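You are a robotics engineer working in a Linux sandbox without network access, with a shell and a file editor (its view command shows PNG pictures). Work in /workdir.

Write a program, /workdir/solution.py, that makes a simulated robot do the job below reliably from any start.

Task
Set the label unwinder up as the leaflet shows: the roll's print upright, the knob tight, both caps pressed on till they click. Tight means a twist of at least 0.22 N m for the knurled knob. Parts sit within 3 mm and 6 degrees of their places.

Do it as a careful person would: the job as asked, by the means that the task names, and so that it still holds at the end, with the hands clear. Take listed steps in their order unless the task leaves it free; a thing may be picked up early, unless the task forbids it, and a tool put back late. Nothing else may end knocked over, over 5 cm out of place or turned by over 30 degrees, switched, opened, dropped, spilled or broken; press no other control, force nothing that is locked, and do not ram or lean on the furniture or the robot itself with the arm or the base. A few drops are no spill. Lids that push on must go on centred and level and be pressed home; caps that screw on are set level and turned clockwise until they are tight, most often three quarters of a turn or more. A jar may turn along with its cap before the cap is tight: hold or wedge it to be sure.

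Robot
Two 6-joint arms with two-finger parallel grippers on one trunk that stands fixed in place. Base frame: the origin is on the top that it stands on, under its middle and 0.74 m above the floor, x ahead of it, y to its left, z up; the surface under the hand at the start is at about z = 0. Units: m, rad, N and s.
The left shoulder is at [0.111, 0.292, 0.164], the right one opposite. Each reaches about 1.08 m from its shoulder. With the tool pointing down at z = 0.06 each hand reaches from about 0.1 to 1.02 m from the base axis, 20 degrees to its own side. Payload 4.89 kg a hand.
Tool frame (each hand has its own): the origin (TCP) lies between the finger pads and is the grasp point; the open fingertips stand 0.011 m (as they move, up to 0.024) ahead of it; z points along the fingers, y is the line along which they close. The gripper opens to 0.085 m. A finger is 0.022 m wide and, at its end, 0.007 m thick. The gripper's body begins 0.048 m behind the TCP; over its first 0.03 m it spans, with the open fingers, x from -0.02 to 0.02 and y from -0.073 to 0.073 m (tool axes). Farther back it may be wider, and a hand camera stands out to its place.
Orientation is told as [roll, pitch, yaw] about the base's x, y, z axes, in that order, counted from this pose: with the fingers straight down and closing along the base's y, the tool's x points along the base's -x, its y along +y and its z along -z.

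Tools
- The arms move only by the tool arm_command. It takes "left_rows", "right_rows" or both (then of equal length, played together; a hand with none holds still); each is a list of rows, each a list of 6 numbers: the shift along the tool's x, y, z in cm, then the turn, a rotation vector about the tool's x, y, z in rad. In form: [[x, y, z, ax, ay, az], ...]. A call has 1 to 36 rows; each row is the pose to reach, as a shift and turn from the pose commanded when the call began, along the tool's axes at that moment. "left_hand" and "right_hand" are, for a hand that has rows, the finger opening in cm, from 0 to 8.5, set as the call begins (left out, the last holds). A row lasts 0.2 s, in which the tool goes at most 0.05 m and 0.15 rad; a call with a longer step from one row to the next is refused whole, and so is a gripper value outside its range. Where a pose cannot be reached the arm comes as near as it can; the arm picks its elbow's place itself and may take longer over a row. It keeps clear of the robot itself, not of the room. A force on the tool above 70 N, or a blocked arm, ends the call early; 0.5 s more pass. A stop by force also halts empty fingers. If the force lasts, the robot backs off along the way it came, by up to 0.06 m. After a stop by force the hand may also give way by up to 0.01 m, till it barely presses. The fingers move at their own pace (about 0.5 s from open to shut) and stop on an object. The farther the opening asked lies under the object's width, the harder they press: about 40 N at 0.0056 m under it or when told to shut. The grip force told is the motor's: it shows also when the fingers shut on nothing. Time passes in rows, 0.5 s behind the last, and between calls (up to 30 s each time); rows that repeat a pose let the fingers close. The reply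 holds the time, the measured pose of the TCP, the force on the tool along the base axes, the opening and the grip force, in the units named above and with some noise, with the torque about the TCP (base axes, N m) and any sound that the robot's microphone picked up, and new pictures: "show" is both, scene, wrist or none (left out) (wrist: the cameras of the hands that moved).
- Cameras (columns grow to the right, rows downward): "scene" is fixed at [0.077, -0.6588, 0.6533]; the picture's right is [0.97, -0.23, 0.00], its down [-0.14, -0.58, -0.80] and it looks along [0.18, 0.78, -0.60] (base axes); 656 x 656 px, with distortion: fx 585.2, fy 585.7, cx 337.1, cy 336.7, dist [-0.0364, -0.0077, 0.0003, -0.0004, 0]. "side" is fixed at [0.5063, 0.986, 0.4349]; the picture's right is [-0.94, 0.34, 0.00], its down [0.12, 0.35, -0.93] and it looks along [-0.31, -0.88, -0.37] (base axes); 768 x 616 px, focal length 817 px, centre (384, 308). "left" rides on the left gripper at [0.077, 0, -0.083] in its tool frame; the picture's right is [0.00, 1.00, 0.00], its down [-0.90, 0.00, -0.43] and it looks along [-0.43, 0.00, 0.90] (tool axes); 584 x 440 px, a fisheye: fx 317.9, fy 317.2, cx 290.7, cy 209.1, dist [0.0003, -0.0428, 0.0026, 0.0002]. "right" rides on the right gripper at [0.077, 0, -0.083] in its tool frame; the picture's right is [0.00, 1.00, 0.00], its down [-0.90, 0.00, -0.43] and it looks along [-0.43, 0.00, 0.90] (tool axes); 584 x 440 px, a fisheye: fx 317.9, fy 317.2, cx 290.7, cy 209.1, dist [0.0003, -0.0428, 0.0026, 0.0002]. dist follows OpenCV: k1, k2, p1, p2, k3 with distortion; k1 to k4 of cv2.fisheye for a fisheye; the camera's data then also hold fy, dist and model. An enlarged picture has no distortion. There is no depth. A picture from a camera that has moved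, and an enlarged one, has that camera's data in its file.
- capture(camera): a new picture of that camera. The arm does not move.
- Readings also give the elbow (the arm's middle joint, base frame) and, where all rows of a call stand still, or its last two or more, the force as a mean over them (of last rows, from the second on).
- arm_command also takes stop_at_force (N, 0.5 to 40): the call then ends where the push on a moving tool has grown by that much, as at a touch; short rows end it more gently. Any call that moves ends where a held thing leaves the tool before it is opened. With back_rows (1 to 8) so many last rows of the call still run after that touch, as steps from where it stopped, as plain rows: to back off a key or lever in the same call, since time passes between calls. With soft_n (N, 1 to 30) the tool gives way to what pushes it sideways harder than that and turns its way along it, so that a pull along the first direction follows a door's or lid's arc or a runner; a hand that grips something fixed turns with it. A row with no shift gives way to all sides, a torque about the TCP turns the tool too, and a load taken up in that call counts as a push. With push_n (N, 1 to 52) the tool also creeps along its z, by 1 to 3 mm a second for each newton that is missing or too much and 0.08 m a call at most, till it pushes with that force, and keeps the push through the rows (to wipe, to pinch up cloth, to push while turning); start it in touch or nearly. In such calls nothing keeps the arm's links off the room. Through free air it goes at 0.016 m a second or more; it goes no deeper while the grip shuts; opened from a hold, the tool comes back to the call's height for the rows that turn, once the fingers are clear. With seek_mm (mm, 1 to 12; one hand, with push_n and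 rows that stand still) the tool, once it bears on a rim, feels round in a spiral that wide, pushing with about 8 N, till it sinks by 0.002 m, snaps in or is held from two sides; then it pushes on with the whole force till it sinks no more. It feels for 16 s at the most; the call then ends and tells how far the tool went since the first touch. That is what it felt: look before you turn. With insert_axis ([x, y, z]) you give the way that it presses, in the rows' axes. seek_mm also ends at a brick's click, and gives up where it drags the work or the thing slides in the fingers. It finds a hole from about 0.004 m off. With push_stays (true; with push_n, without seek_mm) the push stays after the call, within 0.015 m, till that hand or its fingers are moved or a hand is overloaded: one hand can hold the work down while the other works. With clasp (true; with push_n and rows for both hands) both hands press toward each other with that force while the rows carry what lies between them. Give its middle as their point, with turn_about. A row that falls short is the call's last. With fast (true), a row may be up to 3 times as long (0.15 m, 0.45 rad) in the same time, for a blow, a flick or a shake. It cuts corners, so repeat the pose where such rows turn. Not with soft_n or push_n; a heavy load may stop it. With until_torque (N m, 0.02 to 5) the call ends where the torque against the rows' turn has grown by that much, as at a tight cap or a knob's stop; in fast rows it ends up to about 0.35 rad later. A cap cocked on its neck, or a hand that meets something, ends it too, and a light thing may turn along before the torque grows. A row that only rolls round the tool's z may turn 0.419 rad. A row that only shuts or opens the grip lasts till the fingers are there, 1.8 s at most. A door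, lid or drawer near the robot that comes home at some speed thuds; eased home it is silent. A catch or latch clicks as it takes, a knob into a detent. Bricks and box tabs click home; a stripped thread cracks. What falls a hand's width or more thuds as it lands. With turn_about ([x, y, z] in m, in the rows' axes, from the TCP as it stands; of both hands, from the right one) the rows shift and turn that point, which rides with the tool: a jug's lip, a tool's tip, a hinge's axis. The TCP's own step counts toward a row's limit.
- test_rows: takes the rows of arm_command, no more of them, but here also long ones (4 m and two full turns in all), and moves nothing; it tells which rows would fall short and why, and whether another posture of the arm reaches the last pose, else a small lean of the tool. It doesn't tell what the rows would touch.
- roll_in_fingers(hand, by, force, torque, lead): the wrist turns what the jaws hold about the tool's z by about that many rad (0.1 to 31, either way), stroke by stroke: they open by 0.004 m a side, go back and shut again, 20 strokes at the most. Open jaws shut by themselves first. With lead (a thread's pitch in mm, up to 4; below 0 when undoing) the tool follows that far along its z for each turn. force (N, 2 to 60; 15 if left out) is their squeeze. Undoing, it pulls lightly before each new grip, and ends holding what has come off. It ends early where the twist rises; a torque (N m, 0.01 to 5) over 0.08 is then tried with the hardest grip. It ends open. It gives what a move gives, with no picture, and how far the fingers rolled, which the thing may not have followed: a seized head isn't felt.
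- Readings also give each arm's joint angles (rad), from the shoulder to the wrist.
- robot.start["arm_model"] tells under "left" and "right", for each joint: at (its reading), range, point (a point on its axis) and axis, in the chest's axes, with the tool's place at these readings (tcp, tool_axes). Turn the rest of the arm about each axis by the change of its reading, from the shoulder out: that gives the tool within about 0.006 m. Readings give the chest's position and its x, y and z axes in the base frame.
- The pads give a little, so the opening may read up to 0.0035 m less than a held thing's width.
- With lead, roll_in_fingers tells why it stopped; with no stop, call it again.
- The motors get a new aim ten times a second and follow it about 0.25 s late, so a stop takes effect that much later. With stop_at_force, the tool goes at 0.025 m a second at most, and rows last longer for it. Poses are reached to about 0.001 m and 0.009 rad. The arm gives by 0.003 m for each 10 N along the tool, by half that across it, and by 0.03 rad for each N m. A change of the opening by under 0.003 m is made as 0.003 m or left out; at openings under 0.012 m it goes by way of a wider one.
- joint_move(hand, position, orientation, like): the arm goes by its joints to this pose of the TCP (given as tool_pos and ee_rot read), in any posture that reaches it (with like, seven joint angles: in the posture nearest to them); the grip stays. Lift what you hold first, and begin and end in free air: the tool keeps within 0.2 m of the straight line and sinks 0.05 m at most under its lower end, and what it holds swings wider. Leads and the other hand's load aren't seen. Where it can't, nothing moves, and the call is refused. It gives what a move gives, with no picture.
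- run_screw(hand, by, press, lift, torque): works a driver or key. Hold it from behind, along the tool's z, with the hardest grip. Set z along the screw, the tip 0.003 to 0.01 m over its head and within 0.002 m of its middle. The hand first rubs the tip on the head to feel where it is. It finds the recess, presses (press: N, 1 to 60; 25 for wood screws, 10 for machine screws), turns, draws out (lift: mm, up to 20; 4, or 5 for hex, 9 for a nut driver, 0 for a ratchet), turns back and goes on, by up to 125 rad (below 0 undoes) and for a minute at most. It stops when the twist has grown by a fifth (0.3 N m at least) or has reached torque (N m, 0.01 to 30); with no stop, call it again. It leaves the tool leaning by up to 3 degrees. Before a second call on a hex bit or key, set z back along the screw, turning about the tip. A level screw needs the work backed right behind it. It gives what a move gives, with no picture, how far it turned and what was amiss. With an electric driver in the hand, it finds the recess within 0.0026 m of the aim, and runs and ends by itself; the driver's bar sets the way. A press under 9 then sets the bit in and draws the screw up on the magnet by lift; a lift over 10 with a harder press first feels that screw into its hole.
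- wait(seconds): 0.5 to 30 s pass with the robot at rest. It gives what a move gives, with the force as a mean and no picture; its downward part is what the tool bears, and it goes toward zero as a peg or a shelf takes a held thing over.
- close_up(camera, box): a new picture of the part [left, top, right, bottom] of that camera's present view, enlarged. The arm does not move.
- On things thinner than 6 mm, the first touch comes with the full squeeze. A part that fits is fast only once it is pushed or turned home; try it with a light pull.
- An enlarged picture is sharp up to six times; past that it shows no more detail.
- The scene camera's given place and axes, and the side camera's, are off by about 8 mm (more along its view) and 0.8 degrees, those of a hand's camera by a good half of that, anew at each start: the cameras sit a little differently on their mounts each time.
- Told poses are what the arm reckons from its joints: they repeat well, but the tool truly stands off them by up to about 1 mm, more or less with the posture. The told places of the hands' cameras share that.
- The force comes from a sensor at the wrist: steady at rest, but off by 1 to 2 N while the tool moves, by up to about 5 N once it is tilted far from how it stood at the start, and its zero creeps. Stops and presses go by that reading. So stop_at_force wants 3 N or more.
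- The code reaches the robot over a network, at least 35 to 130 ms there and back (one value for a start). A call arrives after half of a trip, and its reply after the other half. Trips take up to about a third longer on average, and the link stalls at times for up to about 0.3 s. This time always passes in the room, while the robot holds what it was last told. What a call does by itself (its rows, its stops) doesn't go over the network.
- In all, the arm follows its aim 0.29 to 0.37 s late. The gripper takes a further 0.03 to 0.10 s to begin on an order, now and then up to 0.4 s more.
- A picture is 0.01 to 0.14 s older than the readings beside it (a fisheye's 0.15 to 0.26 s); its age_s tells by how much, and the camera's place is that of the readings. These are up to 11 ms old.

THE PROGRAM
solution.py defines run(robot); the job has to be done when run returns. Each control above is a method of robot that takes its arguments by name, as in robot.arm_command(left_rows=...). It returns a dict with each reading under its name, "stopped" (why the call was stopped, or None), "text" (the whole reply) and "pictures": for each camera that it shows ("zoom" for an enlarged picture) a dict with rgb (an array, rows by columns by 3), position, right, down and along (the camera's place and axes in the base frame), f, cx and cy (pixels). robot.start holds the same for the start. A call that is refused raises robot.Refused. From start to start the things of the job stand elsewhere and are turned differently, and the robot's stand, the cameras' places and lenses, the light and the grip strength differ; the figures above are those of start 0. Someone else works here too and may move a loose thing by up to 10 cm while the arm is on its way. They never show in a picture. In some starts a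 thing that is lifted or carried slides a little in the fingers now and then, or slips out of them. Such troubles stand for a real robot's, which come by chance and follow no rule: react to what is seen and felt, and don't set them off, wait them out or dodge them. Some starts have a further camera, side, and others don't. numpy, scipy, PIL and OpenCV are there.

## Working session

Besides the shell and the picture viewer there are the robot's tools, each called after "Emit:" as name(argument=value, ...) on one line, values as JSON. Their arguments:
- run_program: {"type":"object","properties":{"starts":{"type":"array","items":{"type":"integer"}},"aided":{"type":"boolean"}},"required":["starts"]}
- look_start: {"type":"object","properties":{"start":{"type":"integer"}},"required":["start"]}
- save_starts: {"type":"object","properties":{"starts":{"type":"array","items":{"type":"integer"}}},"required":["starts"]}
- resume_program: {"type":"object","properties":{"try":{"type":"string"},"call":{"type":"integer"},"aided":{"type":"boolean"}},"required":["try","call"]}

Start 0 reads:
time: 0.0
left_tool_pos: [0.4751, 0.4396, 0.3186]
left_ee_rot: [-0.002, 0.0, 0.0]
left_contact_force: [0.0, 0.0, 0.0]
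left_wrist_torque: [0.0, 0.0, 0.0]
left_width: 0.0853
left_grasp_force: 0.1
left_joint angles: [-0.375, -0.232, 0.0, 1.847, 1.613, 1.571, -0.375]
left_elbow: [-0.0289, 0.3782, 0.5778]
right_tool_pos: [0.5577, -0.0613, 0.3141]
right_ee_rot: [0.0, 0.0, 0.0]
right_contact_force: [0.0, 0.0, 0.0]
right_wrist_torque: [0.0, 0.0, 0.0]
right_width: 0.0853
right_grasp_force: 0.1
right_joint angles: [0.405, 0.255, 0.0, 1.365, 1.62, 1.571, 0.405]
right_elbow: [0.156, -0.3711, 0.5749]
chest position: [-0.0001, 0.0002, 0.1639]
chest axes: [[1.0, 0.0, 0.0], [0.0, 1.0, 0.0], [0.0, 0.0, 1.0]]
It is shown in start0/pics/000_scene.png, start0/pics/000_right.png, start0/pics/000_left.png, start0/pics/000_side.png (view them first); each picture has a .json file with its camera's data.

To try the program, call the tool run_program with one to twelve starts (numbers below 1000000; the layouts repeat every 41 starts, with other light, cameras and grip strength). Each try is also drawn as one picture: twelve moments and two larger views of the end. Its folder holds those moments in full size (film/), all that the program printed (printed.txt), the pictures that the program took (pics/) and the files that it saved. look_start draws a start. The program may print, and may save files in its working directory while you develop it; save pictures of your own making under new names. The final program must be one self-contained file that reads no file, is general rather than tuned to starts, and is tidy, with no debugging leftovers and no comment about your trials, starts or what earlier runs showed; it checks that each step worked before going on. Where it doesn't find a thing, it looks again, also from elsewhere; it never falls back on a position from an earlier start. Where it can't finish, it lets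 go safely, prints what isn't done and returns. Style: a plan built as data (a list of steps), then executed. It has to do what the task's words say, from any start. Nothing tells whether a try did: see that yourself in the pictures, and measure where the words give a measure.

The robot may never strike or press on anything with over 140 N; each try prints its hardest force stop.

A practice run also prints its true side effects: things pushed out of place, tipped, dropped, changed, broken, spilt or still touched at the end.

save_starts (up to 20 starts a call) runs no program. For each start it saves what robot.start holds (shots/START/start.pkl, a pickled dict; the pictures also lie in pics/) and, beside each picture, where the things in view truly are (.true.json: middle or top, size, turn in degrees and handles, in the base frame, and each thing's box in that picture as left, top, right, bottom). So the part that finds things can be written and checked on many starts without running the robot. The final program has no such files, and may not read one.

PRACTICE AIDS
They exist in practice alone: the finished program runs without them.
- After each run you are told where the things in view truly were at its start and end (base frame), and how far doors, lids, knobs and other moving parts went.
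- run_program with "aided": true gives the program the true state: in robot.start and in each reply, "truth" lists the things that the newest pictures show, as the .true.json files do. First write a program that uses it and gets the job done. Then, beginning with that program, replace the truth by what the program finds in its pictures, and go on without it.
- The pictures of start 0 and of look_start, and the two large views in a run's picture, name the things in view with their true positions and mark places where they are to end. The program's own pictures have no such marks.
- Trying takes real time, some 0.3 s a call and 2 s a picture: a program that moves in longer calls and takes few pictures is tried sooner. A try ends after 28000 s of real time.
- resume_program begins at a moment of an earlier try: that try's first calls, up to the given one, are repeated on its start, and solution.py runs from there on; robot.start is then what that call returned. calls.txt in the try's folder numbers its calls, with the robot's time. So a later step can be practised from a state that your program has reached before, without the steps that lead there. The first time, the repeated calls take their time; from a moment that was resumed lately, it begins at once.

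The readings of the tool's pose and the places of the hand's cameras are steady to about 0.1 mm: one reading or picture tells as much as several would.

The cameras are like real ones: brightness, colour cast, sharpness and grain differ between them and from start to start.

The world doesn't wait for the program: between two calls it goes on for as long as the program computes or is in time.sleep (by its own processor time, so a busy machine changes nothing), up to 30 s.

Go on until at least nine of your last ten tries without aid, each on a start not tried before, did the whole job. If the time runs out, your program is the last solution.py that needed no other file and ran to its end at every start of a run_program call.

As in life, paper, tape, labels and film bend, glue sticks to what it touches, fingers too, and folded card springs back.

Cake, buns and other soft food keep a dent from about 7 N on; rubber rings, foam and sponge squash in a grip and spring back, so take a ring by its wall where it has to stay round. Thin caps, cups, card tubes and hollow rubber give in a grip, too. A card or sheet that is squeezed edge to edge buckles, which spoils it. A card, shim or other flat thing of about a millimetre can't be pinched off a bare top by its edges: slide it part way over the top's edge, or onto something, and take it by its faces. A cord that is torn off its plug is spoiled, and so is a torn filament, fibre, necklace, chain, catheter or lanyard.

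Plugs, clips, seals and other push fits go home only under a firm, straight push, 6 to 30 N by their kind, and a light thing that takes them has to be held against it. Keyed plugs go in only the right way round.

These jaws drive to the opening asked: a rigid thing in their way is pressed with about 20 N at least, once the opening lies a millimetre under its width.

```bash
cd /workdir; ls -laR . | head -50; cat start0/pics/*.json; nproc; free -g; python3 -V; pip list 2>/dev/null
```

```text
.:
total 16
drwxr-xr-x  4 agent agent 4096 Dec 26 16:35 .
drwxr-xr-x 22 root  root  4096 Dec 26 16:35 ..
drwxr-xr-x  2 agent agent 4096 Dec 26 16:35 pics
drwxr-xr-x  3 agent agent 4096 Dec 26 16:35 start0

./pics:
total 8
drwxr-xr-x 2 agent agent 4096 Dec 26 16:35 .
drwxr-xr-x 4 agent agent 4096 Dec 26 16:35 ..

./start0:
total 12
drwxr-xr-x 3 agent agent 4096 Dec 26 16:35 .
drwxr-xr-x 4 agent agent 4096 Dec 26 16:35 ..
drwxr-xr-x 2 agent agent 4096 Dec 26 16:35 pics

./start0/pics:
total 1888
drwxr-xr-x 2 agent agent   4096 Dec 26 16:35 .
drwxr-xr-x 3 agent agent   4096 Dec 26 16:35 ..
-rw-r--r-- 1 agent agent    272 Jan  1  1970 000_left.json
-rw-r--r-- 1 agent agent 308722 Jan  1  1970 000_left.png
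-rw-r--r-- 1 agent agent    266 Jan  1  1970 000_right.json
-rw-r--r-- 1 agent agent 378201 Jan  1  1970 000_right.png
-rw-r--r-- 1 agent agent    277 Jan  1  1970 000_scene.json
-rw-r--r-- 1 agent agent 602541 Jan  1  1970 000_scene.png
-rw-r--r-- 1 agent agent    197 Jan  1  1970 000_side.json
-rw-r--r-- 1 agent agent 607486 Jan  1  1970 000_side.png
{"position": [0.3983, 0.4395, 0.4015], "right": [-0.0012, 1.0, -0.0013], "down": [0.9029, 0.0016, 0.4299], "along": [0.4299, -0.0006, -0.9029], "f": 317.9, "cx": 290.7, "cy": 209.1, "fy": 317.2, "dist": [0.0003, -0.0428, 0.0026, 0.0002], "model": "fisheye", "age_s": 0.21}{"position": [0.4802, -0.061, 0.3976], "right": [-0.002, 1.0, -0.0], "down": [0.9023, 0.0018, 0.431], "along": [0.431, 0.0008, -0.9023], "f": 317.9, "cx": 290.7, "cy": 209.1, "fy": 317.2, "dist": [0.0003, -0.0428, 0.0026, 0.0002], "model": "fisheye", "age_s": 0.233}{"position": [0.077, -0.6588, 0.6533], "right": [0.9734, -0.229, 0.0], "down": [-0.1369, -0.5817, -0.8018], "along": [0.1836, 0.7805, -0.5976], "f": 585.2, "cx": 337.1, "cy": 336.7, "fy": 585.7, "dist": [-0.0364, -0.0077, 0.0003, -0.0004, 0], "model": "radial", "age_s": 0.043}{"position": [0.5063, 0.986, 0.4349], "right": [-0.9421, 0.3353, 0.0], "down": [0.1235, 0.3472, -0.9296], "along": [-0.3117, -0.8758, -0.3685], "f": 817.0, "cx": 384.0, "cy": 308.0, "age_s": 0.046}2
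               total        used        free      shared  buff/cache   available
Mem:               3           0           3           0           0           3
Swap:              0           0           0
Python 3.13.15
```

View /workdir/start0/pics/000_scene.png

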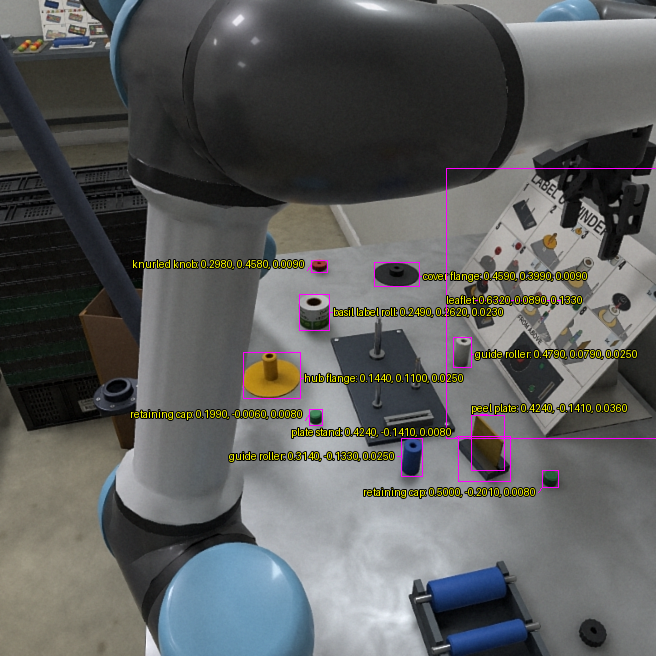

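View /workdir/start0/pics/000_right.png

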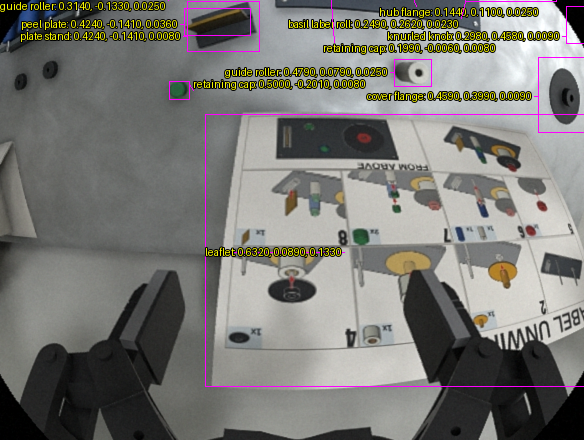

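View /workdir/start0/pics/000_left.png

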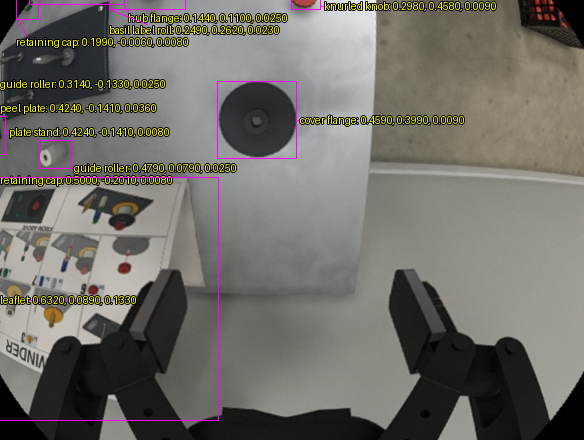

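View /workdir/start0/pics/000_side.png

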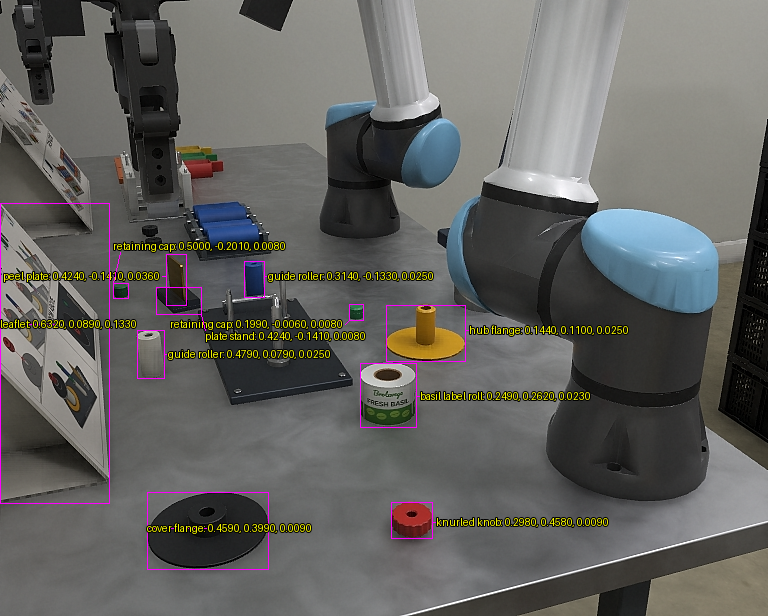

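Emit:
save_starts(starts=[0,1,2,3,4,5,6,7,8,9,10,11,12,13,14,15,16,17,18,19])

```text
shots/0: start.pkl, pics/000_scene.true.json, pics/000_right.true.json, pics/000_left.true.json, pics/000_side.true.json
shots/1: start.pkl, pics/000_scene.true.json, pics/000_right.true.json, pics/000_left.true.json, pics/000_side.true.json
shots/2: start.pkl, pics/000_scene.true.json, pics/000_right.true.json, pics/000_left.true.json, pics/000_side.true.json
shots/3: start.pkl, pics/000_scene.true.json, pics/000_right.true.json, pics/000_left.true.json, pics/000_side.true.json
shots/4: start.pkl, pics/000_scene.true.json, pics/000_right.true.json, pics/000_left.true.json, pics/000_side.true.json
shots/5: start.pkl, pics/000_scene.true.json, pics/000_right.true.json, pics/000_left.true.json, pics/000_side.true.json
shots/6: start.pkl, pics/000_scene.true.json, pics/000_right.true.json, pics/000_left.true.json, pics/000_side.true.json
shots/7: start.pkl, pics/000_scene.true.json, pics/000_right.true.json, pics/000_left.true.json, pics/000_side.true.json
shots/8: start.pkl, pics/000_scene.true.json, pics/000_right.true.json, pics/000_left.true.json, pics/000_side.true.json
shots/9: start.pkl, pics/000_scene.true.json, pics/000_right.true.json, pics/000_left.true.json, pics/000_side.true.json
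shots/10: start.pkl, pics/000_scene.true.json, pics/000_right.true.json, pics/000_left.true.json, pics/000_side.true.json
shots/11: start.pkl, pics/000_scene.true.json, pics/000_right.true.json, pics/000_left.true.json, pics/000_side.true.json
shots/12: start.pkl, pics/000_scene.true.json, pics/000_right.true.json, pics/000_left.true.json, pics/000_side.true.json
shots/13: start.pkl, pics/000_scene.true.json, pics/000_right.true.json, pics/000_left.true.json, pics/000_side.true.json
shots/14: start.pkl, pics/000_scene.true.json, pics/000_right.true.json, pics/000_left.true.json, pics/000_side.true.json
shots/15: start.pkl, pics/000_scene.true.json, pics/000_right.true.json, pics/000_left.true.json, pics/000_side.true.json
shots/16: start.pkl, pics/000_scene.true.json, pics/000_right.true.json, pics/000_left.true.json, pics/000_side.true.json
shots/17: start.pkl, pics/000_scene.true.json, pics/000_right.true.json, pics/000_left.true.json, pics/000_side.true.json
shots/18: start.pkl, pics/000_scene.true.json, pics/000_right.true.json, pics/000_left.true.json, pics/000_side.true.json
shots/19: start.pkl, pics/000_scene.true.json, pics/000_right.true.json, pics/000_left.true.json, pics/000_side.true.json
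```

```bash
cd /workdir; ls shots shots/0 shots/0/pics; cat shots/0/pics/*scene.true.json; python3 -c "
import pickle
d=pickle.load(open('shots/0/start.pkl','rb'))
for k,v in d.items():
    if k!='pictures': print(k, v)
for k,v in d['pictures'].items(): print(k, {a:(b if a!='rgb' else b.shape) for a,b in v.items()})
"; python3 -c "import cv2,scipy,numpy;print(cv2.__version__,scipy.__version__,numpy.__version__)"; python3 -c "import sklearn"; python3 -c "import torch"; python3 -c "import matplotlib"; which gcc g++ cc
```

```text
shots:
0
1
10
11
12
13
14
15
16
17
18
19
2
3
4
5
6
7
8
9

shots/0:
pics
start.pkl

shots/0/pics:
000_left.json
000_left.png
000_left.true.json
000_right.json
000_right.png
000_right.true.json
000_scene.json
000_scene.png
000_scene.true.json
000_side.json
000_side.png
000_side.true.json
{"time_s": 0.0, "things": [{"name": "hub flange", "centre": [0.144, 0.11, 0.025], "size": [0.1, 0.1, 0.05], "yaw": -95.0, "tilt": 0, "foot_top_z": [0.0, 0.05], "box": [243, 352, 300, 398]}, {"name": "basil label roll", "centre": [0.249, 0.262, 0.023], "size": [0.058, 0.058, 0.046], "yaw": 13.0, "tilt": 0, "foot_top_z": [0.0, 0.046], "box": [299, 294, 329, 330]}, {"name": "cover flange", "centre": [0.459, 0.399, 0.009], "size": [0.1, 0.1, 0.018], "yaw": -129.0, "tilt": 0, "foot_top_z": [0.0, 0.018], "box": [374, 262, 419, 286]}, {"name": "guide roller", "centre": [0.314, -0.133, 0.025], "size": [0.026, 0.026, 0.05], "yaw": -171.0, "tilt": 0, "foot_top_z": [0.0, 0.05], "box": [401, 438, 422, 476]}, {"name": "guide roller", "centre": [0.479, 0.079, 0.025], "size": [0.026, 0.026, 0.05], "yaw": 1.0, "tilt": 0, "foot_top_z": [0.0, 0.05], "box": [453, 337, 471, 367]}, {"name": "peel plate", "centre": [0.424, -0.141, 0.036], "size": [0.06, 0.003, 0.06], "yaw": -77.0, "tilt":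 0, "foot_top_z": [0.006, 0.066], "box": [471, 415, 504, 470]}, {"name": "knurled knob", "centre": [0.298, 0.458, 0.009], "size": [0.034, 0.034, 0.017], "yaw": -140.0, "tilt": 0, "foot_top_z": [0.0, 0.017], "box": [311, 260, 327, 272]}, {"name": "retaining cap", "centre": [0.199, -0.006, 0.008], "size": [0.02, 0.02, 0.016], "yaw": -132.0, "tilt": 0, "foot_top_z": [0.0, 0.016], "box": [309, 409, 322, 425]}, {"name": "retaining cap", "centre": [0.5, -0.201, 0.008], "size": [0.02, 0.02, 0.016], "yaw": 179.0, "tilt": 0, "foot_top_z": [0.0, 0.016], "box": [542, 470, 558, 487]}, {"name": "leaflet", "centre": [0.632, 0.089, 0.133], "size": [0.42, 0.193, 0.265], "yaw": -90.0, "tilt": 0, "foot_top_z": [0.0, 0.265], "box": [446, 168, 680, 438]}, {"name": "plate stand", "centre": [0.424, -0.141, 0.008], "size": [0.07, 0.04, 0.015], "yaw": -77.0, "tilt": 0, "foot_top_z": [0.0, 0.015], "box": [458, 436, 510, 481]}]}stopped None
text time: 0.0
left_tool_pos: [0.4751, 0.4396, 0.3186]
left_ee_rot: [-0.002, 0.0, 0.0]
left_contact_force: [0.0, 0.0, 0.0]
left_wrist_torque: [0.0, 0.0, 0.0]
left_width: 0.0853
left_grasp_force: 0.1
left_joint angles: [-0.375, -0.232, 0.0, 1.847, 1.613, 1.571, -0.375]
left_elbow: [-0.0289, 0.3782, 0.5778]
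right_tool_pos: [0.5577, -0.0613, 0.3141]
right_ee_rot: [0.0, 0.0, 0.0]
right_contact_force: [0.0, 0.0, 0.0]
right_wrist_torque: [0.0, 0.0, 0.0]
right_width: 0.0853
right_grasp_force: 0.1
right_joint angles: [0.405, 0.255, 0.0, 1.365, 1.62, 1.571, 0.405]
right_elbow: [0.156, -0.3711, 0.5749]
chest position: [-0.0001, 0.0002, 0.1639]
chest axes: [[1.0, 0.0, 0.0], [0.0, 1.0, 0.0], [0.0, 0.0, 1.0]]
time 0.0
left_tool_pos [0.4751, 0.4396, 0.3186]
left_ee_rot [-0.002, 0.0, 0.0]
left_contact_force [0.0, 0.0, 0.0]
left_wrist_torque [0.0, 0.0, 0.0]
left_width 0.0853
left_grasp_force 0.1
left_joint angles [-0.375, -0.232, 0.0, 1.847, 1.613, 1.571, -0.375]
left_elbow [-0.0289, 0.3782, 0.5778]
right_tool_pos [0.5577, -0.0613, 0.3141]
right_ee_rot [0.0, 0.0, 0.0]
right_contact_force [0.0, 0.0, 0.0]
right_wrist_torque [0.0, 0.0, 0.0]
right_width 0.0853
right_grasp_force 0.1
right_joint angles [0.405, 0.255, 0.0, 1.365, 1.62, 1.571, 0.405]
right_elbow [0.156, -0.3711, 0.5749]
chest position [-0.0001, 0.0002, 0.1639]
chest axes [[1.0, 0.0, 0.0], [0.0, 1.0, 0.0], [0.0, 0.0, 1.0]]
arm_model {'left': {'at': [-0.37594, -0.23248, 0.0, 1.84586, 1.61234, 1.5701, -0.37612], 'range': [[-2.96706, 2.96706], [-1.65806, 1.95477], [0.0, 0.0], [0.03491, 2.86234], [-1.15192, 4.76475], [-2.96706, 2.96706], [-3.05433, 3.05433]], 'point': [[0.06, 0.42, 0.0], [0.1107, 0.2916, 0.0], [0.1107, 0.2916, 0.0], [-0.0285, 0.3776, 0.4136], [0.3358, 0.5213, 0.3969], [0.3824, 0.4032, 0.3969], [0.4754, 0.4398, 0.2968]], 'axis': [[0.0, 0.0, -1.0], [-0.3671, 0.9302, 0.0], [0.0, 0.0, 0.0], [-0.3671, 0.9302, 0.0], [0.3671, -0.9302, 0.0], [0.9302, 0.3671, -0.0012], [0.0008, 0.001, 1.0]], 'slides': [False, False, False, False, False, False, False], 'tcp': [0.4752, 0.4396, 0.1547], 'tool_axes': [[-1.0, 0.0002, 0.0008], [0.0002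, 1.0, -0.001], [-0.0008, -0.001, -1.0]]}, 'right': {'at': [0.40439, 0.25447, 0.0, 1.3652, 1.61967, 1.57062, 0.40404], 'range': [[-2.96706, 2.96706], [-1.65806, 1.95477], [0.0, 0.0], [0.03491, 2.86234], [-1.15192, 4.76475], [-2.96706, 2.96706], [-3.05433, 3.05433]], 'point': [[0.06, -0.42, 0.0], [0.0057, -0.2931, 0.0], [0.0057, -0.2931, 0.0], [0.1556, -0.3715, 0.4114], [0.5155, -0.2174, 0.3922], [0.4656, -0.1007, 0.3922], [0.5575, -0.0613, 0.2923]], 'axis': [[0.0, 0.0, 1.0], [-0.3935, 0.9193, 0.0], [0.0, 0.0, 0.0], [-0.3935, 0.9193, 0.0], [0.3935, -0.9193, 0.0], [-0.9193, -0.3935, -0.0002], [0.0001, 0.0002, -1.0]], 'slides': [False, False, False, False, False, False, False], 'tcp': [0.5575, -0.0613, 0.1502], 'tool_axes': [[-1.0, -0.0003, -0.0001], [-0.0003, 1.0, 0.0002], [0.0001, 0.0002, -1.0]]}}
scene {'position': array([ 0.077 , -0.6588,  0.6533]), 'right': array([ 0.9734, -0.229 ,  0.    ]), 'down': array([-0.1369, -0.5817, -0.8018]), 'along': array([ 0.1836,  0.7805, -0.5976]), 'f': 585.2, 'cx': 337.1, 'cy': 336.7, 'fy': 585.7, 'dist': array([-0.0364, -0.0077,  0.0003, -0.0004,  0.    ]), 'model': 'radial', 'age_s': 0.043, 'rgb': (656, 656, 3)}
right {'position': array([ 0.4802, -0.061 ,  0.3976]), 'right': array([-0.002,  1.   , -0.   ]), 'down': array([0.9023, 0.0018, 0.431 ]), 'along': array([ 4.310e-01,  8.000e-04, -9.023e-01]), 'f': 317.9, 'cx': 290.7, 'cy': 209.1, 'fy': 317.2, 'dist': array([ 0.0003, -0.0428,  0.0026,  0.0002]), 'model': 'fisheye', 'age_s': 0.233, 'rgb': (440, 584, 3)}
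left {'position': array([0.3983, 0.4395, 0.4015]), 'right': array([-0.0012,  1.    , -0.0013]), 'down': array([0.9029, 0.0016, 0.4299]), 'along': array([ 4.299e-01, -6.000e-04, -9.029e-01]), 'f': 317.9, 'cx': 290.7, 'cy': 209.1, 'fy': 317.2, 'dist': array([ 0.0003, -0.0428,  0.0026,  0.0002]), 'model': 'fisheye', 'age_s': 0.21, 'rgb': (440, 584, 3)}
side {'position': array([0.5063, 0.986 , 0.4349]), 'right': array([-0.9421,  0.3353,  0.    ]), 'down': array([ 0.1235,  0.3472, -0.9296]), 'along': array([-0.3117, -0.8758, -0.3685]), 'f': 817.0, 'cx': 384.0, 'cy': 308.0, 'age_s': 0.046, 'rgb': (616, 768, 3)}
4.12.0 1.16.1 2.3.5Traceback (most recent call last):
  File "<string>", line 1, in <module>
    import sklearn
ModuleNotFoundError: No module named 'sklearn'
Traceback (most recent call last):
  File "<string>", line 1, in <module>
    import torch
ModuleNotFoundError: No module named 'torch'
Traceback (most recent call last):
  File "<string>", line 1, in <module>
    import matplotlib
ModuleNotFoundError: No module named 'matplotlib'
which: no gcc in (/usr/local/sbin:/usr/local/bin:/usr/sbin:/usr/bin:/sbin:/bin)
which: no g++ in (/usr/local/sbin:/usr/local/bin:/usr/sbin:/usr/bin:/sbin:/bin)
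which: no cc in (/usr/local/sbin:/usr/local/bin:/usr/sbin:/usr/bin:/sbin:/bin)
```

Emit:
save_starts(starts=[20,21,22,23,24,25,26,27,28,29,30,31,32,33,34,35,36,37,38,39])

```text
shots/20: start.pkl, pics/000_scene.true.json, pics/000_right.true.json, pics/000_left.true.json, pics/000_side.true.json
shots/21: start.pkl, pics/000_scene.true.json, pics/000_right.true.json, pics/000_left.true.json, pics/000_side.true.json
shots/22: start.pkl, pics/000_scene.true.json, pics/000_right.true.json, pics/000_left.true.json, pics/000_side.true.json
shots/23: start.pkl, pics/000_scene.true.json, pics/000_right.true.json, pics/000_left.true.json, pics/000_side.true.json
shots/24: start.pkl, pics/000_scene.true.json, pics/000_right.true.json, pics/000_left.true.json, pics/000_side.true.json
shots/25: start.pkl, pics/000_scene.true.json, pics/000_right.true.json, pics/000_left.true.json, pics/000_side.true.json
shots/26: start.pkl, pics/000_scene.true.json, pics/000_right.true.json, pics/000_left.true.json, pics/000_side.true.json
shots/27: start.pkl, pics/000_scene.true.json, pics/000_right.true.json, pics/000_left.true.json, pics/000_side.true.json
shots/28: start.pkl, pics/000_scene.true.json, pics/000_right.true.json, pics/000_left.true.json, pics/000_side.true.json
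shots/29: start.pkl, pics/000_scene.true.json, pics/000_right.true.json, pics/000_left.true.json, pics/000_side.true.json
shots/30: start.pkl, pics/000_scene.true.json, pics/000_right.true.json, pics/000_left.true.json, pics/000_side.true.json
shots/31: start.pkl, pics/000_scene.true.json, pics/000_right.true.json, pics/000_left.true.json, pics/000_side.true.json
shots/32: start.pkl, pics/000_scene.true.json, pics/000_right.true.json, pics/000_left.true.json, pics/000_side.true.json
shots/33: start.pkl, pics/000_scene.true.json, pics/000_right.true.json, pics/000_left.true.json, pics/000_side.true.json
shots/34: start.pkl, pics/000_scene.true.json, pics/000_right.true.json, pics/000_left.true.json, pics/000_side.true.json
shots/35: start.pkl, pics/000_scene.true.json, pics/000_right.true.json, pics/000_left.true.json, pics/000_side.true.json
shots/36: start.pkl, pics/000_scene.true.json, pics/000_right.true.json, pics/000_left.true.json, pics/000_side.true.json
shots/37: start.pkl, pics/000_scene.true.json, pics/000_right.true.json, pics/000_left.true.json, pics/000_side.true.json
shots/38: start.pkl, pics/000_scene.true.json, pics/000_right.true.json, pics/000_left.true.json, pics/000_side.true.json
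shots/39: start.pkl, pics/000_scene.true.json, pics/000_right.true.json, pics/000_left.true.json, pics/000_side.true.json
```

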